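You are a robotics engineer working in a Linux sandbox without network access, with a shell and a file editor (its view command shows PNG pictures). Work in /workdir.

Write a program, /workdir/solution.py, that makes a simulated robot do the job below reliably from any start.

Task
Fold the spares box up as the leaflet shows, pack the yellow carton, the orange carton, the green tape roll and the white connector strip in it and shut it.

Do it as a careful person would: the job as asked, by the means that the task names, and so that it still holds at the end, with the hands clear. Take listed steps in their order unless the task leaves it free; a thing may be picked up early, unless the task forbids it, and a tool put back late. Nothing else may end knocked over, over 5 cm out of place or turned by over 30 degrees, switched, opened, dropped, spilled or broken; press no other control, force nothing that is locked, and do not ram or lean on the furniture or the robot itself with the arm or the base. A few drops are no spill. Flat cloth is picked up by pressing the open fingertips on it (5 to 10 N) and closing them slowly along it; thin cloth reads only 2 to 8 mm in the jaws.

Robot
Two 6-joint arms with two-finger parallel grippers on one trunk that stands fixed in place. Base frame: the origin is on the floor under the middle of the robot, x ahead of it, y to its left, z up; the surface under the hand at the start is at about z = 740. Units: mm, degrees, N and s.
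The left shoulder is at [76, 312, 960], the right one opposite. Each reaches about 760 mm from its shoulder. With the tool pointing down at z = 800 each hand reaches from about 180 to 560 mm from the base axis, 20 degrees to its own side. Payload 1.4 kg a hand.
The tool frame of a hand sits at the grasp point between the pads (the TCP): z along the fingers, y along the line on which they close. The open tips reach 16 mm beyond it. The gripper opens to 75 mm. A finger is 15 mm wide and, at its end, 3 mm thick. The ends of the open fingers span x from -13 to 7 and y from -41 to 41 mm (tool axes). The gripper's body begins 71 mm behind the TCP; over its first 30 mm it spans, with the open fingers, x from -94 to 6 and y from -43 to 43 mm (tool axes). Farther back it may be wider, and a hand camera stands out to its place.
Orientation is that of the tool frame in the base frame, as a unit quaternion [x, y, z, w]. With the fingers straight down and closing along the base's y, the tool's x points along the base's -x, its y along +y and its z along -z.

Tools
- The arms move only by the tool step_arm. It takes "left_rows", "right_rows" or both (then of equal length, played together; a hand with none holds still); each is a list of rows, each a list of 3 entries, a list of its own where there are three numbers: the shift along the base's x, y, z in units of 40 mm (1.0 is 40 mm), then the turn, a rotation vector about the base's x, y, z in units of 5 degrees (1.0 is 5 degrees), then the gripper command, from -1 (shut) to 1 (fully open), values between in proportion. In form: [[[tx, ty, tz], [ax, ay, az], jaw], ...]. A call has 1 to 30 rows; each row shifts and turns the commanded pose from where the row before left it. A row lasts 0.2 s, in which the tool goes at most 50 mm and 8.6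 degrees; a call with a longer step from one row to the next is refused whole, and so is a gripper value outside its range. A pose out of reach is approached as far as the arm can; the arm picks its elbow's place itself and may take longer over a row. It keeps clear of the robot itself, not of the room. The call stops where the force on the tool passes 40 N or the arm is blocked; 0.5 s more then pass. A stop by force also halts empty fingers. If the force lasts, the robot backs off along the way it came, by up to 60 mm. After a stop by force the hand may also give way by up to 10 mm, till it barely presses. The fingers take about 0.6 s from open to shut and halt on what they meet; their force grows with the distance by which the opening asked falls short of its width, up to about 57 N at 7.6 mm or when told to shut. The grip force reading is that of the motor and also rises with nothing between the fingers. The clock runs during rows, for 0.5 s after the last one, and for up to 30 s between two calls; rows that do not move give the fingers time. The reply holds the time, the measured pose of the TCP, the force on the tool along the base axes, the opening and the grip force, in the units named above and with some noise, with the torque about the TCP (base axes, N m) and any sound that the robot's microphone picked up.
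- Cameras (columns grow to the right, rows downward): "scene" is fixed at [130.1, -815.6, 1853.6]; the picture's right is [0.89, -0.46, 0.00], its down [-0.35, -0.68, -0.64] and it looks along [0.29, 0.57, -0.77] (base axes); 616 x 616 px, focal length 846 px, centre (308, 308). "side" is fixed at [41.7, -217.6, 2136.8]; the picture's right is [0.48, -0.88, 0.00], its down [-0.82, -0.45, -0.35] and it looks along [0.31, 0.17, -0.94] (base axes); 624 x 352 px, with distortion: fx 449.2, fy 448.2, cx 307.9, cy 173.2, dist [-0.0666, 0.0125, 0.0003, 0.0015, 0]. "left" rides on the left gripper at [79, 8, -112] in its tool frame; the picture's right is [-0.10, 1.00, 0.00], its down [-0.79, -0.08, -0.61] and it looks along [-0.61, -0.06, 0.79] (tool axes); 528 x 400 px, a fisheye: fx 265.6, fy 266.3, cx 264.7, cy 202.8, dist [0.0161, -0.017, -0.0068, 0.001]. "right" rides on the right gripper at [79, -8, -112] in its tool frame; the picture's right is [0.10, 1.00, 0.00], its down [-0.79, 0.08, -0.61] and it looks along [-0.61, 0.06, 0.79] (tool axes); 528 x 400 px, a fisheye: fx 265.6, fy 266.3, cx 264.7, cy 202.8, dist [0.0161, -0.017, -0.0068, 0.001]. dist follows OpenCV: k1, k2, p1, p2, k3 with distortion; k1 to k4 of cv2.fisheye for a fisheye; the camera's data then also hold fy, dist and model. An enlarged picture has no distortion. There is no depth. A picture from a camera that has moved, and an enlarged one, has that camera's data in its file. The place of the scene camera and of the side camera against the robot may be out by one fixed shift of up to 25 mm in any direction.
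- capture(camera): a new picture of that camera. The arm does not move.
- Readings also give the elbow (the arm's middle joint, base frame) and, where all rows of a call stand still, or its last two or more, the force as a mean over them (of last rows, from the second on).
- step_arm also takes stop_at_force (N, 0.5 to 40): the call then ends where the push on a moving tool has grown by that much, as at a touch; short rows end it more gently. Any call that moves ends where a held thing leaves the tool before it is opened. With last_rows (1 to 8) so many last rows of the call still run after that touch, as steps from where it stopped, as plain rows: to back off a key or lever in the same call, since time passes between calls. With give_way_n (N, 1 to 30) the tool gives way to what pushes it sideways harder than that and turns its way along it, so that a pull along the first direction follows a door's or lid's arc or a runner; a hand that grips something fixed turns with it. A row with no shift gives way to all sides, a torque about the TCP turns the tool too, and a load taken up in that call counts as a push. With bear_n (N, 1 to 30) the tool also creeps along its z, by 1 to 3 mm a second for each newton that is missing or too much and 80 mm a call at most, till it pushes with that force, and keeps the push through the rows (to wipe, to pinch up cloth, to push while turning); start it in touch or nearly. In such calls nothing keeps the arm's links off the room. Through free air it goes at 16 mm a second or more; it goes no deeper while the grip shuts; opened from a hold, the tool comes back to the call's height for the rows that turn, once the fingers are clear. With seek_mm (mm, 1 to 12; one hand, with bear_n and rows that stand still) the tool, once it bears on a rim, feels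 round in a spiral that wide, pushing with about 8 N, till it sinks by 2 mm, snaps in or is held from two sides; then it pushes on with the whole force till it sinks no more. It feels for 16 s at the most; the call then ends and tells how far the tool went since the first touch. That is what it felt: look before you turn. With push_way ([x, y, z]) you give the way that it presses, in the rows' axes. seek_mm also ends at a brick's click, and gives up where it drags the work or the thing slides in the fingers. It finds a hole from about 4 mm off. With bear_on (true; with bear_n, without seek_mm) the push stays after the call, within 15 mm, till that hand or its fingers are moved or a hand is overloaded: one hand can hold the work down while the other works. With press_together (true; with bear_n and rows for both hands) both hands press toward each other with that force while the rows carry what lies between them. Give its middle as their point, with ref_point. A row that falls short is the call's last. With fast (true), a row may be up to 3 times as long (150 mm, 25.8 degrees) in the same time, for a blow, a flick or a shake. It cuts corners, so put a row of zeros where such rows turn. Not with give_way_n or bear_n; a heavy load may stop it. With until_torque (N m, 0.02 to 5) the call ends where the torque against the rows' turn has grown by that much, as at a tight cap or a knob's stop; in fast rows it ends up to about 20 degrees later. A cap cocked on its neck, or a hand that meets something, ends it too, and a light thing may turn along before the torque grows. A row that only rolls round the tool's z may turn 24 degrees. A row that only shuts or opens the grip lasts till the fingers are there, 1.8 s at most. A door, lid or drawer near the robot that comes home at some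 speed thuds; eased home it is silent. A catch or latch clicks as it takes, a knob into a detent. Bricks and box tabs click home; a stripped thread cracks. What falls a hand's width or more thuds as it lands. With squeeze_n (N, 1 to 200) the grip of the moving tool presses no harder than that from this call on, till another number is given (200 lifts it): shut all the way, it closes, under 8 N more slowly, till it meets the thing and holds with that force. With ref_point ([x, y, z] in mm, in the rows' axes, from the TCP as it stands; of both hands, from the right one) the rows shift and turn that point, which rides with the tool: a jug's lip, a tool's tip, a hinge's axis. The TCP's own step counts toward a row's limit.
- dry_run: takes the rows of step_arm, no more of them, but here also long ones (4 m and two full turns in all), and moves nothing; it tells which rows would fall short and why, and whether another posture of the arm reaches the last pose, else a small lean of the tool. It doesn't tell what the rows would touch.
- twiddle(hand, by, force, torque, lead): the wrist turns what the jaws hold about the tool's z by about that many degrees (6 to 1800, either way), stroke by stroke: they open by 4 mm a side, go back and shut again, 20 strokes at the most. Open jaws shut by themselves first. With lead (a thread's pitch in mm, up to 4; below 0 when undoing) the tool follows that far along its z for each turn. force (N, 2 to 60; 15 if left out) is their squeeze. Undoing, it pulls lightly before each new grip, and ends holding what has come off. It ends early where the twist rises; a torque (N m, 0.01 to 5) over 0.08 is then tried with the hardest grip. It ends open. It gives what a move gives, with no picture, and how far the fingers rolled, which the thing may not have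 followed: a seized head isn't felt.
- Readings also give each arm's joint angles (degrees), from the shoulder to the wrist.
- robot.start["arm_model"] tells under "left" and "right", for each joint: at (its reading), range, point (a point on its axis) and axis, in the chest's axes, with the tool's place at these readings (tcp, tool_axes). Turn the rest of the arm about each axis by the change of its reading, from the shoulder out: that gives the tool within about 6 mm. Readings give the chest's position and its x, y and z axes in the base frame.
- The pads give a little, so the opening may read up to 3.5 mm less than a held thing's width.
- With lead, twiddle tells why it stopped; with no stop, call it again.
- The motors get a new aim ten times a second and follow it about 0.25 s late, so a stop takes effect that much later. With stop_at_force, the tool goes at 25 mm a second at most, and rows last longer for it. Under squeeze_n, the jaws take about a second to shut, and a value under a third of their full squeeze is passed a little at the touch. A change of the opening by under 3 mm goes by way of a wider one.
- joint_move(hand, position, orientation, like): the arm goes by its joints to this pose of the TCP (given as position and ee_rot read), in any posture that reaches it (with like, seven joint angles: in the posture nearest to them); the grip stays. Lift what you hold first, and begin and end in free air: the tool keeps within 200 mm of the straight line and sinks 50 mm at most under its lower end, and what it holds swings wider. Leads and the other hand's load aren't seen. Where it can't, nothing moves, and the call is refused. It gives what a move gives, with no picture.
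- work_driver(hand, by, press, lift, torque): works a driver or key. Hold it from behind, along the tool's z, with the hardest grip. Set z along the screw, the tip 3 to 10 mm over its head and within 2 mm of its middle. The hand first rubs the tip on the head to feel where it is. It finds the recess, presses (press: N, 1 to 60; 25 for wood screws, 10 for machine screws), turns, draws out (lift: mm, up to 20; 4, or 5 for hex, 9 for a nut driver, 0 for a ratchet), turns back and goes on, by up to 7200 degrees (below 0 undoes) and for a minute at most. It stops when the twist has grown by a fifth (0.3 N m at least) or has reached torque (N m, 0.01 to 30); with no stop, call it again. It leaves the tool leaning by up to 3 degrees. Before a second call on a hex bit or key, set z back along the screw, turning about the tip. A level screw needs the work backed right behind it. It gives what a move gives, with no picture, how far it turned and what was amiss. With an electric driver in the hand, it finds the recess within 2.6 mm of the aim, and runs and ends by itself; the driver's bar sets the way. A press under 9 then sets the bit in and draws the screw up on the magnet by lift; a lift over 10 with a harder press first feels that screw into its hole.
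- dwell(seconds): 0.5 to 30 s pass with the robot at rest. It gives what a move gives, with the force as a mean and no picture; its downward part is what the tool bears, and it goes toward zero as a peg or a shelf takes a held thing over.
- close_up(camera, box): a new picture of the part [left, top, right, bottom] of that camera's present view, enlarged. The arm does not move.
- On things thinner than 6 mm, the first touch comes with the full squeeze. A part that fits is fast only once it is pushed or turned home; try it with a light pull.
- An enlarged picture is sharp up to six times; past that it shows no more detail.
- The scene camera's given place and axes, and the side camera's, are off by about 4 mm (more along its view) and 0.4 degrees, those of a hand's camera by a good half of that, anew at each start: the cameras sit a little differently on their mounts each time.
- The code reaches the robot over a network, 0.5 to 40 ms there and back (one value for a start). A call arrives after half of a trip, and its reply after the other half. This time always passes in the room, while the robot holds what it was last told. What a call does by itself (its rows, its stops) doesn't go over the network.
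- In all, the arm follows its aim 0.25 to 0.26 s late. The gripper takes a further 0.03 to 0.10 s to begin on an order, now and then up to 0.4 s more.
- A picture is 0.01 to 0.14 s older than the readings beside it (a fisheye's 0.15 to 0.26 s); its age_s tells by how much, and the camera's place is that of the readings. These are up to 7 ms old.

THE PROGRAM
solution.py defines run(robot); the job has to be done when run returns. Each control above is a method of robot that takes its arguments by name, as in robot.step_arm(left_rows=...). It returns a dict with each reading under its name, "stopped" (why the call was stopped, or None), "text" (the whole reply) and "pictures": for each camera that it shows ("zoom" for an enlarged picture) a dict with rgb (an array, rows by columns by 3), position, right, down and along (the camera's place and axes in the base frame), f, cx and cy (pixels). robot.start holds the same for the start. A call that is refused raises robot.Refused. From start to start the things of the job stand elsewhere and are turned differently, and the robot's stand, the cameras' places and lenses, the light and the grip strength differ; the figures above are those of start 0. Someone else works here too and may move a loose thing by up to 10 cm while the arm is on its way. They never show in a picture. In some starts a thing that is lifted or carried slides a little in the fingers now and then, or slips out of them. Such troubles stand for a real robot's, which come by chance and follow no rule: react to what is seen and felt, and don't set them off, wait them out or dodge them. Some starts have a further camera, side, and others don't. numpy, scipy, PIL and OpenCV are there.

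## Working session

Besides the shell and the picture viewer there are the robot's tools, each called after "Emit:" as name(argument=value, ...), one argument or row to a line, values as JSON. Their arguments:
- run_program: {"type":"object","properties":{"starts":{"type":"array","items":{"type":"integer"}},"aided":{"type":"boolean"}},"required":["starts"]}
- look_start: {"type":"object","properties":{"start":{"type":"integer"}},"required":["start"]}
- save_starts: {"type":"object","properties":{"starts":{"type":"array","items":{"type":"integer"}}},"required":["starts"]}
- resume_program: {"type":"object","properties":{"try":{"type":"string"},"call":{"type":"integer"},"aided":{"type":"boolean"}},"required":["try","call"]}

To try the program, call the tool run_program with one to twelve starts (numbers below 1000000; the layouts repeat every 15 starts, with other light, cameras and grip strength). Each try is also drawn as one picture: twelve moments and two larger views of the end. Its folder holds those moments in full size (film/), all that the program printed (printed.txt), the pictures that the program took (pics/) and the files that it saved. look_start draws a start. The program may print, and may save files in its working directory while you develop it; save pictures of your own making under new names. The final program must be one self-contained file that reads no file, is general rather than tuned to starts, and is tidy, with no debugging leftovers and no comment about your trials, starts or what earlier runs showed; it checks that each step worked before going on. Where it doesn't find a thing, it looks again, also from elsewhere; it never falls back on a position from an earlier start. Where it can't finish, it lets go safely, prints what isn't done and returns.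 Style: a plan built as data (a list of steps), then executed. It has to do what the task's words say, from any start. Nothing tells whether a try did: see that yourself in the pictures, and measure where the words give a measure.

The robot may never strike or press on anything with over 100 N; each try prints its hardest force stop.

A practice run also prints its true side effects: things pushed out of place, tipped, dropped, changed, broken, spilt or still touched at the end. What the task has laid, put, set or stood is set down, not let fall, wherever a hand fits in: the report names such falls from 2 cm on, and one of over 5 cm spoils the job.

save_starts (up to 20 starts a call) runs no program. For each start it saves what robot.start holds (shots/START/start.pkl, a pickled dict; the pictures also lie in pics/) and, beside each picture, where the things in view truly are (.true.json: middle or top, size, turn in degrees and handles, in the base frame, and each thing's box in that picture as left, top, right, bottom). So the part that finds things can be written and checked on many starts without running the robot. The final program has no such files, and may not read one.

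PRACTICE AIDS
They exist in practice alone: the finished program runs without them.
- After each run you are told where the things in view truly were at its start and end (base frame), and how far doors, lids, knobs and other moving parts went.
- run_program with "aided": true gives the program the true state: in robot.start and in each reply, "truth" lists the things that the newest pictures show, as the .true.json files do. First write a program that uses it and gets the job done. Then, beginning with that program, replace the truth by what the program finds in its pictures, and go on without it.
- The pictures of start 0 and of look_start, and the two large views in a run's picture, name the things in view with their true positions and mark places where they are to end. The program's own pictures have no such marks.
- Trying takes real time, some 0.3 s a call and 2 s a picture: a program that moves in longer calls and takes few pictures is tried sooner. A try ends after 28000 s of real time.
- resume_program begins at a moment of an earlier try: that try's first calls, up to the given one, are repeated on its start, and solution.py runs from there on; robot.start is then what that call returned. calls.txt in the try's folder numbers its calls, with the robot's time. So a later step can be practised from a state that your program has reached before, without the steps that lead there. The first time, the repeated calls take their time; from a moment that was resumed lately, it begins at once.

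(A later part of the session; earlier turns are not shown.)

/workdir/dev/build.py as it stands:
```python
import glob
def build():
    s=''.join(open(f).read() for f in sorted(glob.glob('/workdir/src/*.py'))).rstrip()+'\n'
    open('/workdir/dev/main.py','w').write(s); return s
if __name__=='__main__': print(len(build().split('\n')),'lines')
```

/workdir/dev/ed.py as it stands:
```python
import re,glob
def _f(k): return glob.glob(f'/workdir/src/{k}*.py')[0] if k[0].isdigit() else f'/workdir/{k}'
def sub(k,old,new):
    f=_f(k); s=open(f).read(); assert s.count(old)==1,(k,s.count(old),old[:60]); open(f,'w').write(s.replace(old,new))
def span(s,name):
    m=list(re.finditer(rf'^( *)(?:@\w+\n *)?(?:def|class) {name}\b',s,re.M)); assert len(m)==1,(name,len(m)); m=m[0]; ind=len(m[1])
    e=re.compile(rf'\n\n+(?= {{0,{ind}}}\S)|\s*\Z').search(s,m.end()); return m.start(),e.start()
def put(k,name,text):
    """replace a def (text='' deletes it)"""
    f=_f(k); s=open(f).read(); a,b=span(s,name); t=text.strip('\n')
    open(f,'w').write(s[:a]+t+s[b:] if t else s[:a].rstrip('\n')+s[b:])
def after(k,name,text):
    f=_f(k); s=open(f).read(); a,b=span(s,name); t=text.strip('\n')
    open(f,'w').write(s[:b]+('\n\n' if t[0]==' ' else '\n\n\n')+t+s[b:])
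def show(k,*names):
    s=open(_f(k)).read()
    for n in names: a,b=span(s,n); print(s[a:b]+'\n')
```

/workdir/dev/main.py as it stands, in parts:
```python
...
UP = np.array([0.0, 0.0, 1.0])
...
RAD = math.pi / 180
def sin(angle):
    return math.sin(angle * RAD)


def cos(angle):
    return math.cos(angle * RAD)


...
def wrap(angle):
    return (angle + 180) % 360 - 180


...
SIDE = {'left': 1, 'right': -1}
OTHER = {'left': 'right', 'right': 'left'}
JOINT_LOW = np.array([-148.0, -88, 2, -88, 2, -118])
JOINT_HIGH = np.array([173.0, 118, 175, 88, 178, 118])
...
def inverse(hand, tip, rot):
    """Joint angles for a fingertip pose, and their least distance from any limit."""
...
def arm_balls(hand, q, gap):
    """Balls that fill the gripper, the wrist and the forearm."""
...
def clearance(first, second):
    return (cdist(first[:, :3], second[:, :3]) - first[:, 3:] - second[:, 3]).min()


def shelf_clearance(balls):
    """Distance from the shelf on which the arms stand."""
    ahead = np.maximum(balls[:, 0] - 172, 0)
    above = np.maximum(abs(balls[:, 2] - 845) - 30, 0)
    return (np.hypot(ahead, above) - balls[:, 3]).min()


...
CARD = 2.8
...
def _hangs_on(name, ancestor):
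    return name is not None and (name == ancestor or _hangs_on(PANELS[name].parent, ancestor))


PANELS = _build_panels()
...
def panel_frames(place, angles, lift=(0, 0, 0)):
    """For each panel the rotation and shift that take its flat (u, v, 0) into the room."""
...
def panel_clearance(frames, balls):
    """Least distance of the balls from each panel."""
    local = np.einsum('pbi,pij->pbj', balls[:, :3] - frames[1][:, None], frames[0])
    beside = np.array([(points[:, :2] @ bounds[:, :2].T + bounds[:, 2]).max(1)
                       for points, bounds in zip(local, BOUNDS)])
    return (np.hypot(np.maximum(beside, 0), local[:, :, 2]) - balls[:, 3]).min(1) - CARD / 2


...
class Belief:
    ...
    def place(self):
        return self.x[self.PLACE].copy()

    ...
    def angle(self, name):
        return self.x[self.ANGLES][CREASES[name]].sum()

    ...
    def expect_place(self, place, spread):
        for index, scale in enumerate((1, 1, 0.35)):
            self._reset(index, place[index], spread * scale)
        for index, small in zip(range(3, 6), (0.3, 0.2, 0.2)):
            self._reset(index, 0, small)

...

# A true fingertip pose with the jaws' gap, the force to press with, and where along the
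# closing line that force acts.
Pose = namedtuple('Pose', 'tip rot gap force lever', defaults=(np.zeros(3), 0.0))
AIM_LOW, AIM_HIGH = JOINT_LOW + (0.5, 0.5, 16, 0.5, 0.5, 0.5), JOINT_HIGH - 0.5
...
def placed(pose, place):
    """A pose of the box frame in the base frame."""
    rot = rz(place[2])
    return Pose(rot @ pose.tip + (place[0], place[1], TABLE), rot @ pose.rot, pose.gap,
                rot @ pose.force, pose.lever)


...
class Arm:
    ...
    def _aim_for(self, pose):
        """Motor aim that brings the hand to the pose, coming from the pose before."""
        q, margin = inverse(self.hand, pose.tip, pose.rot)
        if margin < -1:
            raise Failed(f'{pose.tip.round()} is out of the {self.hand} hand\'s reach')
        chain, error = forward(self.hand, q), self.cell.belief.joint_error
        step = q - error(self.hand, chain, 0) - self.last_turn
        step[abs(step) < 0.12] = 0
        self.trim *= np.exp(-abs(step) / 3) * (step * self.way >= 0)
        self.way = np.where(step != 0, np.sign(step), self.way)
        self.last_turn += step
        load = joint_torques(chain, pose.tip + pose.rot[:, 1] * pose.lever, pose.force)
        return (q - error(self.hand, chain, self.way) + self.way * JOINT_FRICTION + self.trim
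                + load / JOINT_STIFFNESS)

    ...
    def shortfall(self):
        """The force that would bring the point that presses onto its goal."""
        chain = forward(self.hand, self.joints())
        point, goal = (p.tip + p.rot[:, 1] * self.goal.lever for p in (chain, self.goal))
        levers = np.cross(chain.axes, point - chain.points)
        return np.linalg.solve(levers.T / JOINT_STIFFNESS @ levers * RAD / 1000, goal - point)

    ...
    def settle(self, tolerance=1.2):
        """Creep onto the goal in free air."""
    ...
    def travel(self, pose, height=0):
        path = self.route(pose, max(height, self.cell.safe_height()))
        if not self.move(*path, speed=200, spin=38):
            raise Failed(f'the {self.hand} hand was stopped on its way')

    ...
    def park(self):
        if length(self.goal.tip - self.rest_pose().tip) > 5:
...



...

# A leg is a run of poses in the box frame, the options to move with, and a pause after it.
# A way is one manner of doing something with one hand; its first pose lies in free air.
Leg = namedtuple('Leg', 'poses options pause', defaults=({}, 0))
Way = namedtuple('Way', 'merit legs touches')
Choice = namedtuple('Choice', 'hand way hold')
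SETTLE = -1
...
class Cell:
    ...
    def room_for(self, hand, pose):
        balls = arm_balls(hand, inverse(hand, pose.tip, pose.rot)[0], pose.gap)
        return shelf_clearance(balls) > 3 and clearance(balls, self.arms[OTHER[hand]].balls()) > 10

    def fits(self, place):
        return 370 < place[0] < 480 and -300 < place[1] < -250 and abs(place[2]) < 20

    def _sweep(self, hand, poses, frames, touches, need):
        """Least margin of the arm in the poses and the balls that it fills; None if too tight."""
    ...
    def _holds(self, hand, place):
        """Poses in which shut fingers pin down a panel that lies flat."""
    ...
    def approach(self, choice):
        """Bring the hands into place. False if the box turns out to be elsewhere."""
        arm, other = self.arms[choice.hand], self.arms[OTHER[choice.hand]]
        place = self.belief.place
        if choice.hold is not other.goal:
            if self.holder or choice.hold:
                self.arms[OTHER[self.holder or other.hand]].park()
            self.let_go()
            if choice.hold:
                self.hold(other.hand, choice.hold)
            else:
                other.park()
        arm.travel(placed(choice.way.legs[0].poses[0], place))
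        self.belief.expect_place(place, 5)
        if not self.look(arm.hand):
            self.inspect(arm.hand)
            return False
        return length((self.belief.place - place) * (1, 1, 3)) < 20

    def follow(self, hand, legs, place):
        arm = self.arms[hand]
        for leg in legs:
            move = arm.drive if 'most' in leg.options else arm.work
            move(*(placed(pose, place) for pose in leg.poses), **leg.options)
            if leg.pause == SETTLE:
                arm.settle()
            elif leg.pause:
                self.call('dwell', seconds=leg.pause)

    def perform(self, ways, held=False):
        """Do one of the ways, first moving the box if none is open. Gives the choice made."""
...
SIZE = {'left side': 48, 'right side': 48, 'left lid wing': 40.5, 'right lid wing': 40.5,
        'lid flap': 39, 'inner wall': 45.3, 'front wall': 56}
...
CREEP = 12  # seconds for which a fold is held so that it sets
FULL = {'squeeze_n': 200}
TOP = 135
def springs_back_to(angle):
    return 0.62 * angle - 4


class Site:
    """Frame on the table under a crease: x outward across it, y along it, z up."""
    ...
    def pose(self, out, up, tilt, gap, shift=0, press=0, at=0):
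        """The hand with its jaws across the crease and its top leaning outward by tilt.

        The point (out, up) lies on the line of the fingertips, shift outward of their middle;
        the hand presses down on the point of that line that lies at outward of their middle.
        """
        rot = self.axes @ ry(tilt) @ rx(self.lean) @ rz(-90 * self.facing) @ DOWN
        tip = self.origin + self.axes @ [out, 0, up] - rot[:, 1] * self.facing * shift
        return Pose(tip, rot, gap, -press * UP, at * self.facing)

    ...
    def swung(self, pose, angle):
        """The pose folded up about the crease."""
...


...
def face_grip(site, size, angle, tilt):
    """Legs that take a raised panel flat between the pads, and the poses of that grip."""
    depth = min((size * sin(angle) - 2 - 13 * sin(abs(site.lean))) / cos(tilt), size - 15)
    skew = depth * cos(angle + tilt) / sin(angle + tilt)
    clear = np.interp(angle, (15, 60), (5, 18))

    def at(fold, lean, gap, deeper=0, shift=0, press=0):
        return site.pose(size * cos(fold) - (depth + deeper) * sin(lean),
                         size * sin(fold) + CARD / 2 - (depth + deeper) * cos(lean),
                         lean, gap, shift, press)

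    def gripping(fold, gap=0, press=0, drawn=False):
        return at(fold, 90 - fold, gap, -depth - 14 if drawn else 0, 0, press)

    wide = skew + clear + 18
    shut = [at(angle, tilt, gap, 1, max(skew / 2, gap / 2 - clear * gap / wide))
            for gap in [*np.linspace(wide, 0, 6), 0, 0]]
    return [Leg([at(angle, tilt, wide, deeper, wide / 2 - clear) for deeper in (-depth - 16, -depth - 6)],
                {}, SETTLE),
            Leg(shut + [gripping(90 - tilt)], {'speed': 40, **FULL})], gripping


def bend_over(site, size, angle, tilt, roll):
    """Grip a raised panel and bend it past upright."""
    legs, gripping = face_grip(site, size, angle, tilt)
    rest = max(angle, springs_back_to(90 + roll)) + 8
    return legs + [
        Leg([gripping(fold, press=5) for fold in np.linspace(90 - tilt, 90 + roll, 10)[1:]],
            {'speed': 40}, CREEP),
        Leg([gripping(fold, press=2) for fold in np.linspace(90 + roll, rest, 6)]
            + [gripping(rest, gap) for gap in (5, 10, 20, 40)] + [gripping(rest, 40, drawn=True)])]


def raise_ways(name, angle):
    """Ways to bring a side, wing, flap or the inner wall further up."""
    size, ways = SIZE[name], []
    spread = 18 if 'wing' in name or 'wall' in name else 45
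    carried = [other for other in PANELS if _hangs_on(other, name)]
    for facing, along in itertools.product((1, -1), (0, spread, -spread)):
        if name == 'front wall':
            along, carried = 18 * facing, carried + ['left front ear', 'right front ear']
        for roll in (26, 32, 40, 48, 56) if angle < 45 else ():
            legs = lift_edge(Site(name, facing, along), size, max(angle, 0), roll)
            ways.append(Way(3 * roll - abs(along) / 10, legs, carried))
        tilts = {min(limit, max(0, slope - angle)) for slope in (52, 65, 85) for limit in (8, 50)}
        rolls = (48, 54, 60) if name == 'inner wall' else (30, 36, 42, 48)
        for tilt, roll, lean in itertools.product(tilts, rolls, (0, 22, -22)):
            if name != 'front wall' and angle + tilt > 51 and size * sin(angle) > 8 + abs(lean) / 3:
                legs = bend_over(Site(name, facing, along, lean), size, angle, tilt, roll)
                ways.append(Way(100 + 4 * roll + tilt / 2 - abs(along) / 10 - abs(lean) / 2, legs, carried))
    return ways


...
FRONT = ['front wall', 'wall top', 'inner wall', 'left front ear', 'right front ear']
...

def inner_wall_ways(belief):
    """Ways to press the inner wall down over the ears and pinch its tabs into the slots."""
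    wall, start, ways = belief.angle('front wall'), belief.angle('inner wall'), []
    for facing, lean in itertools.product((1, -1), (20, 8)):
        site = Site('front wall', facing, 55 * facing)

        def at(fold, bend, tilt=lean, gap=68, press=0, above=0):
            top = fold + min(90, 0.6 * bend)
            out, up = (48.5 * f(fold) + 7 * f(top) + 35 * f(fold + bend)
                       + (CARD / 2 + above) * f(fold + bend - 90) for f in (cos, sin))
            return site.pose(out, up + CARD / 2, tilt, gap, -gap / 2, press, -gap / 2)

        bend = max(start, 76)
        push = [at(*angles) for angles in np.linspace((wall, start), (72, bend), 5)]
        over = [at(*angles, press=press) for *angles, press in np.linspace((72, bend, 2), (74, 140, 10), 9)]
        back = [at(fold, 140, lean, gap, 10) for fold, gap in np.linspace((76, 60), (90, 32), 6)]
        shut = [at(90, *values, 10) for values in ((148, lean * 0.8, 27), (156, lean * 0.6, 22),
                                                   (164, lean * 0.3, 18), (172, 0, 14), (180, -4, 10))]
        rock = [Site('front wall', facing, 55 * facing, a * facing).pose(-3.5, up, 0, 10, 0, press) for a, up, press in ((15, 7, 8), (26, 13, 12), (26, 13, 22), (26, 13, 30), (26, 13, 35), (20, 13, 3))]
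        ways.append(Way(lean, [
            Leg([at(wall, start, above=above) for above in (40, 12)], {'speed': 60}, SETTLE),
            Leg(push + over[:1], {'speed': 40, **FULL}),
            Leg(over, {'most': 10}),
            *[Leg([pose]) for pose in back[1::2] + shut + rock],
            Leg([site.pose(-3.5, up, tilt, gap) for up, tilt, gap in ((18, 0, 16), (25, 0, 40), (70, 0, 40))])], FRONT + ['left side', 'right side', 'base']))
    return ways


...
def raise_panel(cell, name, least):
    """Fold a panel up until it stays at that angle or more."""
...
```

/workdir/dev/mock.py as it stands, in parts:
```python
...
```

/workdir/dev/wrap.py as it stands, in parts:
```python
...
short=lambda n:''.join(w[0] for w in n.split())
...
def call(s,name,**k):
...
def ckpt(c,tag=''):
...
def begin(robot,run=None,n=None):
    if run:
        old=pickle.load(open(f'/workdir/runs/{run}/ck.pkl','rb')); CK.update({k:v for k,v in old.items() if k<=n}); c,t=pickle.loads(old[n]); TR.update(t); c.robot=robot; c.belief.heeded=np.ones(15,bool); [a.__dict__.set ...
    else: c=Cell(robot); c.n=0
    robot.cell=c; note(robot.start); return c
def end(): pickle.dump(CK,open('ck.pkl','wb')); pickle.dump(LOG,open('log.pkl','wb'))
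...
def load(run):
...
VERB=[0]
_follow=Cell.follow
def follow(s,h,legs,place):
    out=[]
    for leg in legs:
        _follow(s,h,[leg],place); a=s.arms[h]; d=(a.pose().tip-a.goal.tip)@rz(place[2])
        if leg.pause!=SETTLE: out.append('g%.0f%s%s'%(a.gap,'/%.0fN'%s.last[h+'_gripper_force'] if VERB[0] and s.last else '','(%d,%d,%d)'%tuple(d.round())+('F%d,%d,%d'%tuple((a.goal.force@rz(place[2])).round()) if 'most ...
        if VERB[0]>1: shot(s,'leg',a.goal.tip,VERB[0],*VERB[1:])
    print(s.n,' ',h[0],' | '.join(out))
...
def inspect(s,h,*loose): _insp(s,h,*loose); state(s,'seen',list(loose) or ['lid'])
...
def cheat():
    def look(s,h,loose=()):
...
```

```bash
cd /workdir/dev; python3 - <<'E'
from ed import *
sub('50',"""# A true fingertip pose with the jaws' gap, the force to press with, and where along the
# closing line that force acts.
Pose = namedtuple('Pose', 'tip rot gap force lever', defaults=(np.zeros(3), 0.0))""","""# A true fingertip pose with the jaws' gap, the force to press with, and the point at which
# that force acts, from the middle of the fingertips in the tool's axes.
Pose = namedtuple('Pose', 'tip rot gap force lever', defaults=(np.zeros(3), np.zeros(3)))""")
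sub('50',"pose.tip + pose.rot[:, 1] * pose.lever","pose.tip + pose.rot @ pose.lever")
sub('50',"p.tip + p.rot[:, 1] * self.goal.lever","p.tip + p.rot @ self.goal.lever")
sub('70',"return Pose(tip, rot, gap, -press * UP, at * self.facing)","return Pose(tip, rot, gap, -press * UP, np.array([0, at * self.facing, 0.0]))")
sub('dev/wrap.py',"[a.__dict__.setdefault('asked_gap',a.goal.gap) for a in c.arms.values()]","[setattr(a,'goal',a.goal._replace(lever=np.zeros(3))) for a in c.arms.values()]")
sub('60',"""# A leg is a run of poses in the box frame, the options to move with, and a pause after it.
# A way is one manner of doing something with one hand; its first pose lies in free air.
Leg = namedtuple('Leg', 'poses options pause', defaults=({}, 0))""","""# A leg is a run of poses in the box frame, the options to move with, a pause after it, and
# whether it is for the helping hand. A way is one manner of doing something; each hand's
# first pose in it lies in free air.
Leg = namedtuple('Leg', 'poses options pause helping', defaults=({}, 0, False))""")
put('60','_best','''
    def _rehearse(self, hand, way, place, frames, need):
        """Least margin of the way and the balls that its main hand fills; None if too tight."""
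        sweeps, now = [], {}
        for helping, user in enumerate((hand, OTHER[hand])):
            legs = [leg for leg in way.legs if leg.helping == helping]
            if legs:
                now[user] = legs[0].poses[0]
                ends = [now[user]] + [leg.poses[-1] for leg in legs]
                sweeps.append(self._sweep(user, (placed(pose, place) for pose in ends), frames,
                                          way.touches, need))
                if not sweeps[-1]:
                    return None
        for leg in way.legs if len(now) > 1 else ():
            now[OTHER[hand] if leg.helping else hand] = leg.poses[-1]
            if clearance(*(pose_balls(user, placed(now[user], place)) for user in SIDE)) < need:
                return None
        return min(sweep[0] for sweep in sweeps), sweeps[0][1]

    def _best(self, ways, place, held, need):
        """The best choice of hand, way and hold with the box at that place, or None."""
        frames, found = panel_frames(place, self.belief.angles), []
        for hand, way in itertools.product(SIDE, ways):
            sweep = self._rehearse(hand, way, place, frames, need)
            if sweep:
                found.append((way.merit + sweep[0] - 20 * (hand == self.holder), hand, way, sweep[1]))
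        for _, hand, way, balls in sorted(found, key=lambda entry: -entry[0])[:4]:
            if not held:
                return Choice(hand, way, None)
            other = self.arms[OTHER[hand]]
            if self.holder == other.hand and clearance(balls, other.balls()) > 25:
                return Choice(hand, way, other.goal)
            for hold in self._holds(other.hand, place):
                sweep = self._sweep(other.hand, [hold], frames, (), need + 4)
                if sweep and clearance(balls, sweep[1]) > 30 + need:
                    return Choice(hand, way, hold)
        return None
''')
after('50','placed','''
def pose_balls(hand, pose):
    return arm_balls(hand, inverse(hand, pose.tip, pose.rot)[0], pose.gap)
''')
sub('60',"balls = arm_balls(hand, inverse(hand, pose.tip, pose.rot)[0], pose.gap)","balls = pose_balls(hand, pose)")
sub('60',"""        arm.travel(placed(choice.way.legs[0].poses[0], place))
        self.belief.expect_place(place, 5)
        if not self.look(arm.hand):
            self.inspect(arm.hand)
            return False
""","""        self.belief.expect_place(place, 5)
        firsts = {other if leg.helping else arm: leg.poses[0] for leg in reversed(choice.way.legs)}
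        if other in firsts:
            arm.park()
        for user, pose in firsts.items():
            user.travel(placed(pose, place))
            if not self.look(user.hand):
                self.inspect(user.hand)
                return False
""")
put('60','follow','''
    def follow(self, hand, legs, place):
        for leg in legs:
            arm = self.arms[OTHER[hand] if leg.helping else hand]
            move = arm.drive if 'most' in leg.options else arm.work
            move(*(placed(pose, place) for pose in leg.poses), **leg.options)
            if leg.pause == SETTLE:
                arm.settle()
            elif leg.pause:
                self.call('dwell', seconds=leg.pause)
''')
sub('dev/wrap.py',"_follow(s,h,[leg],place); a=s.arms[h];","_follow(s,h,[leg],place); a=s.arms[OTHER[h] if leg.helping else h];")
sub('60',"return 370 < place[0] < 480 and -300 < place[1] < -250 and abs(place[2]) < 20","return 385 < place[0] < 480 and -300 < place[1] < -215 and abs(place[2]) < 20")
after('70','inner_wall_ways','''
LID = [name for name in PANELS if _hangs_on(name, 'back wall')]


def front_wall_grip(facing):
    """The helping hand's legs: grip the finished front wall, lean out as a shoehorn, leave."""
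    site = Site('front wall', facing, 10 * facing)

    def at(up, tilt, gap, press=0, drawn=0):
        return site.pose(-3.5 - (51 - up) * sin(tilt) / cos(tilt) + drawn * sin(tilt),
                         up + drawn * cos(tilt), tilt, gap, 0, press)

    def leg(*poses, **options):
        return Leg(list(poses), {'speed': 50, **options}, 0, True)

    return (leg(at(85, 0, 34), at(27, 0, 34), at(27, 0, 18), *[at(27, 0, 0)] * 3, at(27, 0, 0, 6), **FULL),
            leg(at(27, 0, 0), at(27, 0, 19), at(27, 0, 19), at(39, 5, 19), at(39, 24, 19), at(39, 24, 15.5)),
            leg(at(39, 24, 15.5, drawn=22), at(39, 24, 15.5, drawn=60), speed=25))


def lid_ways(belief):
    """Ways to raise the back wall and bring the lid down, its flap led in by the helping hand."""
    ways = []
    for facing, grip_facing, lift, tilt in itertools.product((1, -1), (1, -1), (52, 42), (50, 38)):
        site, (grip, shoehorn, leave) = Site('back wall', facing), front_wall_grip(grip_facing)
        wall, lid, legs = belief.angle('back wall'), belief.angle('lid'), [grip]

        def on_lid(fold, bend, reach=125, above=0, press=0):
            out, up = (48.2 * f(fold) + reach * f(fold + bend) + (3 + above) * f(fold + bend - 90)
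                       for f in (cos, sin))
            return site.pose(out, up + CARD / 2, tilt, 0, 0, press)

        if wall < 18:
            flap = min(belief.angle('lid flap'), 85)
            taking, gripping = face_grip(Site('lid flap', facing), SIZE['lid flap'], flap, 90 - flap)
            wall, lid = springs_back_to(lift), 0
            legs += taking + [
                Leg([site.swung(gripping(flap - fold / 4), fold) for fold in np.linspace(0, lift, 8)],
                    {'speed': 70}, CREEP),
                Leg([site.swung(gripping(flap - fold / 4), fold) for fold in np.linspace(lift, wall + 4, 4)]
                    + [site.swung(gripping(flap, *values), wall + 4)
                       for values in ((6,), (20,), (40,), (40, 0, True))], {'speed': 70}),
                Leg([on_lid(wall, 0, 205, -60)._replace(gap=40)])]

        def shovel(fold, reach=125):
            return on_lid(fold, lid, reach, 28 * math.tan(np.clip(100 - tilt - fold - lid, 0, 45) * RAD))

        legs += [Leg([on_lid(wall, lid, 200, 0), on_lid(wall, lid, 185, 30), on_lid(wall, lid, 135, 32)]),
                 Leg([shovel(fold) for fold in np.linspace(wall, 90, 9)], {'speed': 70}),
                 Leg([on_lid(90, bend) for bend in np.linspace(lid, max(lid, 30), 5)], {'speed': 60}),
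                 shoehorn,
                 *[Leg([on_lid(90, bend)], {'speed': 30}) for bend in np.linspace(max(lid, 30), 83, 7)[1:]],
                 leave,
                 Leg([on_lid(90, 90, press=3), on_lid(90, 90, press=18)], {'speed': 25}, CREEP),
                 Leg([on_lid(90, 90), on_lid(90, 90, above=50)], {'speed': 30})]
        ways.append(Way(lift + tilt, legs, LID + FRONT))
    return ways
''')
E
cd ..; cat > solution.py <<'E'
import sys
sys.path.insert(0,'/workdir/dev')
from wrap import *
def run(robot):
  c=begin(robot,'068_start14',308); B=c.belief; cheat()
  try:
    for n in ('left lid wing','right lid wing','lid flap'):
        raise_panel(c,n,76); ckpt(c)
    VERB[:]=[170]
    c.perform(lid_ways(B)); print(c.clicks)
    c.inspect('right'); ckpt(c)
  finally: end()
E
time python3 dev/mock.py 14 | tail -22 | cut -c1-150
```

```text
329 seen 424,-273,-9 /443,-263,-14 t0 llw=12/? [108. 176.]
338   r g43 | g28 | g54
340 seen 424,-273,-9 /443,-263,-14 t0 llw=43/? [108. 176.]
347   r g50 | g50 | g40
349 seen 424,-273,-9 /443,-263,-14 t0 llw=80/? [108. 176.]
CK 349 
354   r g44 ls0 | g50 ls0 | g44 ls0
356 seen 404,-298,-1 /443,-263,-14 t0 ls=89/0 [108. 176.]
367   r g43 | g28 | g54
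369 seen 404,-298,-1 /443,-263,-14 t0 rlw=14/? [108. 176.]
380   r g42 | g27 | g54
382 seen 404,-298,-1 /443,-263,-14 t0 rlw=47/? [108. 176.]
389   r g50 | g50 | g40
391 seen 404,-298,-1 /443,-263,-14 t0 rlw=80/? [108. 176.]
CK 391 
402   r g42 | g27 | g53
404 seen 404,-298,-1 /443,-263,-14 t0 lf=13/? [108. 176.]
415   r g41 | g26 | g53
417 seen 404,-298,-1 /443,-263,-14 t0 lf=44/? [108. 176.]
424   r g50 | g50 | g40
426 seen 404,-298,-1 /443,-263,-14 t0 lf=80/? [108. 176.]
CK 426 Traceback (most recent call last):
  File "/workdir/dev/mock.py", line 23, in <module>
    runpy.run_path('/workdir/solution.py')['run'](Mock(int(sys.argv[1]))); print('MOCK OK')
    ~~~~~~~~~~~~~~~~~~~~~~~~~~~~~~~~~~~~~~~~~~~~~^^^^^^^^^^^^^^^^^^^^^^^^
  File "/workdir/solution.py", line 10, in run
    c.perform(lid_ways(B)); print(c.clicks)
    ~~~~~~~~~^^^^^^^^^^^^^
  File "/workdir/dev/main.py", line 1002, in perform
    self._make_room(ways, held)
    ~~~~~~~~~~~~~~~^^^^^^^^^^^^
  File "/workdir/dev/main.py", line 1023, in _make_room
    raise Failed('there is no place for the box from which the step can be done')
main.Failed: there is no place for the box from which the step can be done

real	0m3.662s
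user	0m3.106s
sys	0m0.290s
```

```bash
cd /workdir; cat >> dev/wrap.py <<'E'
def why(c,hand,way,place):
    fr=panel_frames(place,c.belief.angles); out=[]; now={}
    for leg in way.legs:
        h=OTHER[hand] if leg.helping else hand
        for p in ([leg.poses[0]] if h not in now else [])+[leg.poses[-1]]:
            p=placed(p,place); q,m=inverse(h,p.tip,p.rot); b=now[h]=arm_balls(h,q,p.gap); body=b[b[:,3]>6]; o=np.array([n not in way.touches for n in PANELS])
            pc=np.where(o,panel_clearance(fr,b[b[:,2]>758]),99); lim=np.minimum(q-JOINT_LOW,JOINT_HIGH-q)
            d={('q%d'%(lim.argmin()+1) if lim.min()==m else 'far'):m,'shelf':shelf_clearance(b),'obst':clearance(b,c.obstacles),'table':(body[:,2]-body[:,3]).min()-740,short(list(PANELS)[pc.argmin()]):pc.min()}
            if len(now)>1: d['arms']=clearance(*now.values())
            k=min(d,key=d.get); out.append('%s:%s%d'%(h[0],k+'=',d[k]))
    return ' '.join(out)
E
sed -i 's/^    c.perform(lid_ways/    return\n    c.perform(lid_ways/' solution.py; python3 dev/mock.py 14 | tail -1; cat > /tmp/t.py <<'E'
import sys; sys.path.insert(0,'/workdir/dev')
from wrap import *
C=pickle.load(open('/tmp/mock/ck.pkl','rb')); c,t=pickle.loads(C[max(C)])
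W=lid_ways(c.belief)
for pl in ((400,-220,0),(400,-120,0),(400,-220,15)):
  for i in (7,12,15): print(pl,i,why(c,'left',W[i],np.array(pl)))
E
python3 /tmp/t.py
```

```text
MOCK OK
(400, -220, 0) 7 r:q4=37 r:b=24 l:q4=41 l:q4=43 l:q4=47 l:far=-37 l:q4=-17 l:q4=44 l:q5=52 l:far=38 l:far=5 r:b=31 l:far=-1 l:far=-8 l:far=-13 l:far=-17 l:far=-19 l:far=-20 r:q4=30 l:far=-19 l:far=-25
(400, -220, 0) 12 r:q4=37 r:b=24 l:q6=-28 l:q6=-27 l:q6=-27 l:q4=-31 l:q4=-11 l:q6=-33 l:q6=-29 l:q6=-4 l:q6=0 r:b=31 l:q6=1 l:q6=1 l:q6=2 l:q6=3 l:q6=3 l:q6=3 r:q4=30 l:q6=3 l:q6=3
(400, -220, 0) 15 r:q4=37 r:b=24 l:q6=-28 l:q6=-27 l:q6=-27 l:q4=-9 l:q6=-13 l:q6=-36 l:q6=-30 l:q6=-7 l:q6=-3 r:b=31 l:q6=-2 l:q6=-1 l:q6=0 l:q6=0 l:q6=0 l:q6=0 r:q4=30 l:q6=0 l:q6=0
(400, -120, 0) 7 r:q4=36 r:b=24 l:q4=44 l:q4=45 l:q4=51 l:q4=-2 l:q4=8 l:q4=33 l:q5=50 l:q4=44 l:q4=46 r:b=31 l:q4=48 l:q4=49 l:arms=46 l:arms=42 l:arms=30 l:arms=20 r:q4=39 l:rs=47 l:arms=37
(400, -120, 0) 12 r:q4=36 r:b=24 l:q6=-43 l:q6=-43 l:q6=-42 l:q6=-11 l:q6=-18 l:q6=-61 l:q6=-55 l:q6=-16 l:q6=-8 r:b=31 l:q6=-6 l:q6=-5 l:q6=-4 l:q6=-3 l:q6=-2 l:q6=-2 r:q4=39 l:q6=-2 l:q6=-2
(400, -120, 0) 15 r:q4=36 r:b=24 l:q6=-43 l:q6=-43 l:q6=-42 l:q6=-18 l:q6=-23 l:q6=-58 l:q6=-51 l:q6=-18 l:q6=-11 r:b=31 l:q6=-9 l:q6=-8 l:q6=-7 l:q6=-6 l:q6=-6 l:q6=-5 r:q4=39 l:q6=-5 l:q6=-5
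(400, -220, 15) 7 r:q4=35 r:b=24 l:q4=54 l:shelf=51 l:shelf=39 l:q4=-26 l:q4=-2 l:q3=48 l:shelf=27 l:q6=53 l:far=41 r:b=31 l:far=30 l:far=22 l:far=14 l:far=9 l:far=5 l:far=4 r:q4=19 l:far=4 l:far=-1
(400, -220, 15) 12 r:q4=35 r:b=24 l:q6=-1 l:q6=0 l:q6=0 l:q4=-35 l:q4=-12 l:q6=-1 l:q6=1 l:q6=13 l:q6=15 r:b=31 l:q6=15 l:q6=16 l:q6=16 l:q6=16 l:q6=16 l:q6=16 r:q4=19 l:q6=16 l:q6=16
(400, -220, 15) 15 r:q4=35 r:b=24 l:q6=-1 l:q6=0 l:q6=0 l:q4=-10 l:q4=4 l:q6=-4 l:q6=0 l:q6=11 l:q6=13 r:b=31 l:q6=13 l:q6=14 l:q6=14 l:q6=14 l:q6=15 l:q6=15 r:q4=19 l:q6=15 l:q6=15
```

Emit:
resume_program(
  try="068_start14",
  call=308,
  aided=true,
)

```text
start 14: the program crashed; ended at 873 s after 88 calls; force stops 0; side effects: none; picture: runs/069_start14/film.png
truly, at the start (base frame, mm): spares box middle [443.0, -263.0, 741.0], turned -14.0 degrees; yellow carton middle [357.0, 113.0, 749.0], turned 131.0 degrees; spares box inside top [443.0, -261.0, 743.0], turned -14.0 degrees; orange carton middle [723.0, 91.0, 749.0], turned -16.0 degrees; green tape roll middle [465.0, 114.0, 749.0], turned 155.0 degrees; white connector strip middle [542.0, 188.0, 748.0], turned -163.0 degrees; brass thumb nut middle [355.0, 515.0, 747.0], turned -90.0 degrees; spares box left side middle [335.0, -236.0, 741.0], turned to 0.0 degrees (shut 90.0, open 0.0); rusty burr middle [355.0, 425.0, 755.0], turned -90.0 degrees; ring burr middle [355.0, 590.0, 752.0], turned -90.0 degrees; coffee grinder middle [495.0, 515.0, 808.0], turned -90.0 degrees; spares box left back ear middle [361.0, -134.0, 741.0], turned to 0.0 degrees (shut 90.0, open 0.0); spares box back wall middle [468.0, -160.0, 741.0], turned to -0.0 degrees (shut 90.0, open 0.0); spares box left front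 ear middle [309.0, -341.0, 741.0], turned to -0.0 degrees (shut 90.0, open 0.0); spares box front wall middle [417.0, -366.0, 741.0], turned to -0.0 degrees (shut 90.0, open 0.0); new burr middle [400.0, 355.0, 755.0], turned -90.0 degrees
truly, at the end (base frame, mm): spares box middle [417.0, -278.0, 742.0], turned -11.0 degrees; yellow carton middle [357.0, 113.0, 749.0], turned 131.0 degrees; spares box inside top [417.0, -276.0, 743.0], turned -11.0 degrees; orange carton middle [723.0, 91.0, 749.0], turned -16.0 degrees; green tape roll middle [465.0, 114.0, 749.0], turned 155.0 degrees; white connector strip middle [542.0, 188.0, 748.0], turned -163.0 degrees; spares box left lid wing middle [372.0, -56.0, 760.0], turned to 77.3 degrees (shut 90.0, open 0.0); spares box left back ear middle [373.0, -186.0, 766.0], turned to 82.6 degrees (shut 90.0, open 0.0); spares box lid middle [456.0, -76.0, 741.0], turned to 0.1 degrees (shut 90.0, open 0.0); spares box back wall middle [437.0, -174.0, 742.0], turned to -0.2 degrees (shut 90.0, open 0.0); spares box lid flap middle [475.0, 19.0, 742.0], turned to 0.6 degrees (shut 90.0, open 0.0); spares box right back ear middle [492.0, -208.0, 766.0], turned to 78.7 degrees (shut 90.0, open 0.0); spares box left side middle [331.0, -261.0, 766.0], turned to 88.6 degrees (shut 90.0, open 0.0); spares box right lid wing middle [555.0, -92.0, 742.0], turned to 0.6 degrees (shut 90.0, open 0.0); rusty burr middle [355.0, 425.0, 755.0], turned -90.0 degrees; new burr middle [400.0, 355.0, 755.0], turned -90.0 degrees
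truly, parts that move: spares box left side turns from 90 (shut) to 0 (open) degrees: 0 at the start, 0 to 89.3 on the way, 88.6 at the end; spares box left back ear turns from 90 (shut) to 0 (open) degrees: 0 at the start, 0 to 82.8 on the way, 82.6 at the end; spares box back wall turns from 90 (shut) to 0 (open) degrees: -0 at the start, -0.9 to 0.2 on the way, -0.2 at the end; spares box left front ear turns from 90 (shut) to 0 (open) degrees: -0 at the start, -0 to 112 on the way, 89.6 at the end; spares box front wall turns from 90 (shut) to 0 (open) degrees: -0 at the start, -0 to 90.7 on the way, 89.5 at the end; spares box lid turns from 90 (shut) to 0 (open) degrees: 0.1 at the start, -0.3 to 0.7 on the way, 0.1 at the end; spares box inner wall turns from 90 (shut) to 0 (open) degrees: 23.5 at the start, 23.5 to 118.1 on the way, 100.7 at the end; spares box left lid wing turns from 90 (shut) to 0 (open) degrees: 0.3 at the start, 0.3 to 129.9 on the way, 77.3 at the end
316   r g44 ls89 | g2 ls89 | g44 ls89
318 seen 429,-275,-7 /429,-275,-7 t0 ls=89/89 [ 87. 135.]
330   r g43 llw1 | g37 llw30 | g54 llw12
332 seen 433,-277,-8 /432,-276,-8 t0 llw=12/12 [120. 128.]
344   r g42 llw15 | g36 llw44 | g54 llw22
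346 seen 435,-280,-9 /434,-277,-9 t0 llw=22/22 [119. 128.]
358   r g40 llw23 | g34 llw54 | g55 llw30
360 seen 436,-280,-10 /436,-278,-10 t0 llw=29/30 [119. 128.]
370   r g2 llw38 | g2 llw124 | g40 llw73
372 seen 428,-280,-10 /428,-279,-10 t0 llw=72/73 [117. 128.]
382   r g2 llw76 | g2 llw125 | g40 llw74
384 seen 423,-279,-11 /423,-278,-11 t0 llw=73/74 [117. 129.]
394   r g2 llw77 | g2 llw130 | g40 llw77
396 seen 419,-278,-11 /417,-278,-11 t0 llw=76/77 [117. 126.]
Traceback (most recent call last):
  File "solution.py", line 8, in run
    raise_panel(c,n,76); ckpt(c)
    ~~~~~~~~~~~^^^^^^^^
  File "/workdir/dev/main.py", line 1346, in raise_panel
    raise Failed(f'the {name} does not stay up')
main.Failed: the left lid wing does not stay up
```

```bash
cd /workdir/dev; python3 - <<'E'
from ed import *
put('70','bend_over','''
def bend_over(site, size, angle, tilt, roll):
    """Grip a raised panel, bend it past upright and press it on with the outer fingertip."""
    legs, gripping = face_grip(site, size, angle, tilt)

    def pressing(fold, press):
        gap = CARD + 4 + (size - 22) * sin(fold - 90 - roll)
        return site.pose(22 * cos(fold) + CARD / 2 * sin(fold), 22 * sin(fold) + CARD, -roll, gap,
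                         gap / 2, press, gap / 2)

    rest = springs_back_to(TOP) + 8
    return legs + [
        Leg([gripping(fold, press=5) for fold in np.linspace(90 - tilt, 90 + roll, 10)[1:]], {'speed': 40}),
        Leg([pressing(*values) for values in np.linspace((90 + roll, 8), (160, 16), 6)], {}, CREEP),
        Leg([pressing(90 + roll, 4)] + [gripping(fold, 7, 2) for fold in np.linspace(90 + roll, rest, 6)]
            + [gripping(rest, gap) for gap in (12, 20, 40)] + [gripping(rest, 40, drawn=True)])]
''')
sub('70',"/ cos(tilt), size - 15)","/ cos(tilt), size - 20)")
E
cd ..; cat > solution.py <<'E'
import sys
sys.path.insert(0,'/workdir/dev')
from wrap import *
def run(robot):
  c=begin(robot,'068_start14',308); B=c.belief; cheat()
  try:
    for n in ('right lid wing','left lid wing','lid flap'):
        raise_panel(c,n,68); ckpt(c)
  finally: end()
E
python3 dev/mock.py 14 | tail -1 | cut -c1-150
```

```text
MOCK OK
```

Emit:
resume_program(
  try="068_start14",
  call=308,
  aided=true,
)

```text
start 14: the program crashed; ended at 793 s after 68 calls; force stops 1, the hardest at 40 N; side effects: sb box lid is still touched; sb box right dust is still touched; picture: runs/070_start14/film.png
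truly, at the start (base frame, mm): spares box middle [443.0, -263.0, 741.0], turned -14.0 degrees; yellow carton middle [357.0, 113.0, 749.0], turned 131.0 degrees; spares box inside top [443.0, -261.0, 743.0], turned -14.0 degrees; orange carton middle [723.0, 91.0, 749.0], turned -16.0 degrees; green tape roll middle [465.0, 114.0, 749.0], turned 155.0 degrees; white connector strip middle [542.0, 188.0, 748.0], turned -163.0 degrees; brass thumb nut middle [355.0, 515.0, 747.0], turned -90.0 degrees; spares box left side middle [335.0, -236.0, 741.0], turned to 0.0 degrees (shut 90.0, open 0.0); rusty burr middle [355.0, 425.0, 755.0], turned -90.0 degrees; ring burr middle [355.0, 590.0, 752.0], turned -90.0 degrees; coffee grinder middle [495.0, 515.0, 808.0], turned -90.0 degrees; spares box left back ear middle [361.0, -134.0, 741.0], turned to 0.0 degrees (shut 90.0, open 0.0); spares box back wall middle [468.0, -160.0, 741.0], turned to -0.0 degrees (shut 90.0, open 0.0); spares box left front ear middle [309.0, -341.0, 741.0], turned to -0.0 degrees (shut 90.0, open 0.0); spares box front wall middle [417.0, -366.0, 741.0], turned to -0.0 degrees (shut 90.0, open 0.0); new burr middle [400.0, 355.0, 755.0], turned -90.0 degrees
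truly, at the end (base frame, mm): spares box middle [436.0, -269.0, 742.0], turned 12.0 degrees; yellow carton middle [357.0, 113.0, 749.0], turned 131.0 degrees; spares box inside top [436.0, -267.0, 743.0], turned 12.0 degrees; orange carton middle [723.0, 91.0, 749.0], turned -16.0 degrees; green tape roll middle [465.0, 114.0, 749.0], turned 155.0 degrees; white connector strip middle [542.0, 188.0, 748.0], turned -163.0 degrees; spares box right lid wing middle [462.0, -49.0, 757.0], turned to 123.7 degrees (shut 90.0, open 0.0); spares box lid middle [393.0, -67.0, 741.0], turned to 0.0 degrees (shut 90.0, open 0.0); spares box right back ear middle [478.0, -174.0, 766.0], turned to 78.8 degrees (shut 90.0, open 0.0); spares box back wall middle [414.0, -165.0, 741.0], turned to -0.0 degrees (shut 90.0, open 0.0); spares box lid flap middle [373.0, 27.0, 742.0], turned to 0.6 degrees (shut 90.0, open 0.0); spares box left back ear middle [360.0, -202.0, 766.0], turned to 82.6 degrees (shut 90.0, open 0.0); spares box left lid wing middle [294.0, -85.0, 742.0], turned to 0.8 degrees (shut 90.0, open 0.0); spares box right side middle [521.0, -250.0, 766.0], turned to 88.6 degrees (shut 90.0, open 0.0); rusty burr middle [355.0, 425.0, 755.0], turned -90.0 degrees; new burr middle [400.0, 355.0, 755.0], turned -90.0 degrees
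truly, parts that move: spares box left side turns from 90 (shut) to 0 (open) degrees: 0 at the start, 0 to 88.8 on the way, 88.7 at the end; spares box left back ear turns from 90 (shut) to 0 (open) degrees: 0 at the start, 0 to 82.7 on the way, 82.6 at the end; spares box back wall turns from 90 (shut) to 0 (open) degrees: -0 at the start, -0.5 to 0.2 on the way, -0 at the end; spares box left front ear turns from 90 (shut) to 0 (open) degrees: -0 at the start, -0 to 89.6 on the way, 89.6 at the end; spares box front wall turns from 90 (shut) to 0 (open) degrees: -0 at the start, -0 to 89.5 on the way, 89.5 at the end; spares box lid turns from 90 (shut) to 0 (open) degrees: -0.2 at the start, -0.3 to 0.1 on the way, 0 at the end; spares box left lid wing turns from 90 (shut) to 0 (open) degrees: 0.3 at the start, 0.3 to 0.8 on the way, 0.8 at the end; spares box lid flap turns from 90 (shut) to 0 (open) degrees: 0.5 at the start, 0.5 to 0.6 on the way, 0.6 at the end
   !! 316  ["right hand out of reach, approached as far as the arm can: row 1 (row 1: the arm can't take that pose from this posture; short by 0.0 mm and 3.0 degrees)"]
316   r g44 ls89 | g2 ls89 | g10 ls89
318 seen 447,-275,9 /445,-272,9 t0 ls=89/89 [ 75. 118.]
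   !! 326 row 8 (right): force 40 N  
334   r g43 rlw1 | g36 rlw61 | g54 rlw33
336 seen 449,-267,9 /449,-269,10 t0 rlw=33/33 [112. 131.]
   !! 344 row 8 (right): the held thing left the tool 
351   r g37 rlw35 | g22 rlw111 | g54 rlw64
353 seen 454,-265,9 /454,-267,10 t0 rlw=63/64 [131. 151.]
   !! 363 row 4 (right): the arm was blocked (hand on something outside) 
   !! 366 row 2 (right): the arm was blocked (hand on something outside) 
   !! 369 row 2 (right): the arm was blocked (hand on something outside) 
   !! 371 row 2 (right): the arm was blocked (hand on something outside) 
   !! 374 row 3 (right): the arm was blocked (hand on something outside) 
   !! 376 row 3 (right): the arm was blocked (hand on something outside) 
Traceback (most recent call last):
  File "solution.py", line 8, in run
    raise_panel(c,n,68); ckpt(c)
    ~~~~~~~~~~~^^^^^^^^
  File "/workdir/dev/main.py", line 1349, in raise_panel
    hand = cell.perform(raise_ways(name, angle)).hand
           ~~~~~~~~~~~~^^^^^^^^^^^^^^^^^^^^^^^^^
  File "/workdir/dev/main.py", line 1004, in perform
    self.follow(choice.hand, choice.way.legs, self.belief.place)
    ~~~~~~~~~~~^^^^^^^^^^^^^^^^^^^^^^^^^^^^^^^^^^^^^^^^^^^^^^^^^
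  File "/workdir/dev/wrap.py", line 71, in follow
    _follow(s,h,[leg],place); a=s.arms[OTHER[h] if leg.helping else h]; d=(a.pose().tip-a.goal.tip)@rz(place[2])
    ~~~~~~~^^^^^^^^^^^^^^^^^
  File "/workdir/dev/main.py", line 991, in follow
    move(*(placed(pose, place) for pose in leg.poses), **leg.options)
    ~~~~^^^^^^^^^^^^^^^^^^^^^^^^^^^^^^^^^^^^^^^^^^^^^^^^^^^^^^^^^^^^^
  File "/workdir/dev/main.py", line 742, in work
    raise Failed(f'the {self.hand} hand met too much force')
main.Failed: the right hand met too much force
```

```bash
cd /workdir; grep -E "^ *(326|36[0-9]|37[0-1])\b" runs/070_start14/calls.txt | cut -c1-330; ls runs/070_start14/film | tail -3; python3 - <<'E'
import cv2,glob,numpy as np
f=sorted(glob.glob('/workdir/runs/070_start14/film/*'))
im=cv2.imread('/workdir/runs/070_start14/film.png'); print(im.shape)
h=im.shape[0]; cv2.imwrite('/workdir/dev/a.png',cv2.resize(im[int(h*.55):],None,fx=.7,fy=.7,interpolation=cv2.INTER_AREA))
E
```

```text
326 704.6 s step_arm
360 772.3 s step_arm
361 774.8 s step_arm
362 776.1 s step_arm
363 778.0 s step_arm
364 778.9 s step_arm
365 779.8 s step_arm
366 781.2 s step_arm
367 782.3 s step_arm
368 783.2 s step_arm
369 784.6 s step_arm
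370 785.7 s step_arm
371 787.1 s step_arm
09_778s.png
10_793s.png
11_793s.png
(1000, 1280, 3)
```

View /workdir/dev/a.png

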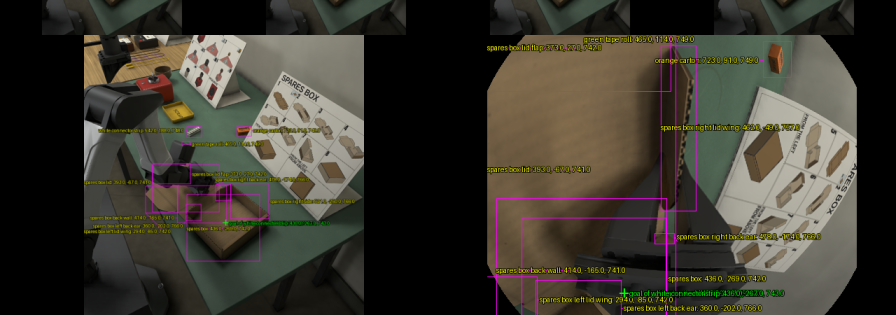

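```bash
cd /workdir/dev; python3 - <<'E'
from ed import *
put('70','bend_over','''
def bend_over(site, size, angle, tilt, roll):
    """Grip a raised panel and bend it past upright."""
    legs, gripping = face_grip(site, size, angle, tilt)
    rest = max(angle, springs_back_to(90 + roll)) + 8
    return legs + [
        Leg([gripping(fold, press=5) for fold in np.linspace(90 - tilt, 90 + roll, 10)[1:]],
            {'speed': 40}, CREEP),
        Leg([gripping(fold, press=2) for fold in np.linspace(90 + roll, rest, 6)]
            + [gripping(rest, gap) for gap in (5, 10, 20, 40)] + [gripping(rest, 40, drawn=True)])]
''')
sub('70',"/ cos(tilt), size - 20)","/ cos(tilt), size - 15)")
sub('70',"rolls = (48, 54, 60) if name == 'inner wall' else (30, 36, 42, 48)","rolls = (42, 48, 55, 62)")
sub('70',"(1, -1), (1, -1), (52, 42), (50, 38))","(1, -1), (1, -1), (52, 42, 34), (54, 46, 38))")
sub('60',"return 385 < place[0] < 480 and -300 < place[1] < -215 and abs(place[2]) < 20","return 350 < place[0] < 480 and -300 < place[1] < -255 + 40 * (self.belief.angle('lid flap') > 50) and abs(place[2]) < 20")
E
cd ..; sed -i 's/n,68/n,72/' solution.py; python3 dev/mock.py 14 | grep -E "seen|OK" | cut -c1-50
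```

```text
318 seen 444,-273,7 /443,-263,-14 t0 ls=89/0 [108.
332 seen 444,-273,7 /443,-263,-14 t0 rlw=14/? [108
345 seen 444,-273,7 /443,-263,-14 t0 rlw=47/? [108
354 seen 444,-273,7 /443,-263,-14 t0 rlw=80/? [108
368 seen 444,-273,7 /443,-263,-14 t0 llw=12/? [108
381 seen 444,-273,7 /443,-263,-14 t0 llw=43/? [108
391 seen 444,-273,7 /443,-263,-14 t0 llw=80/? [108
405 seen 444,-273,7 /443,-263,-14 t0 lf=13/? [108.
418 seen 444,-273,7 /443,-263,-14 t0 lf=44/? [108.
427 seen 444,-273,7 /443,-263,-14 t0 lf=80/? [108.
MOCK OK
```

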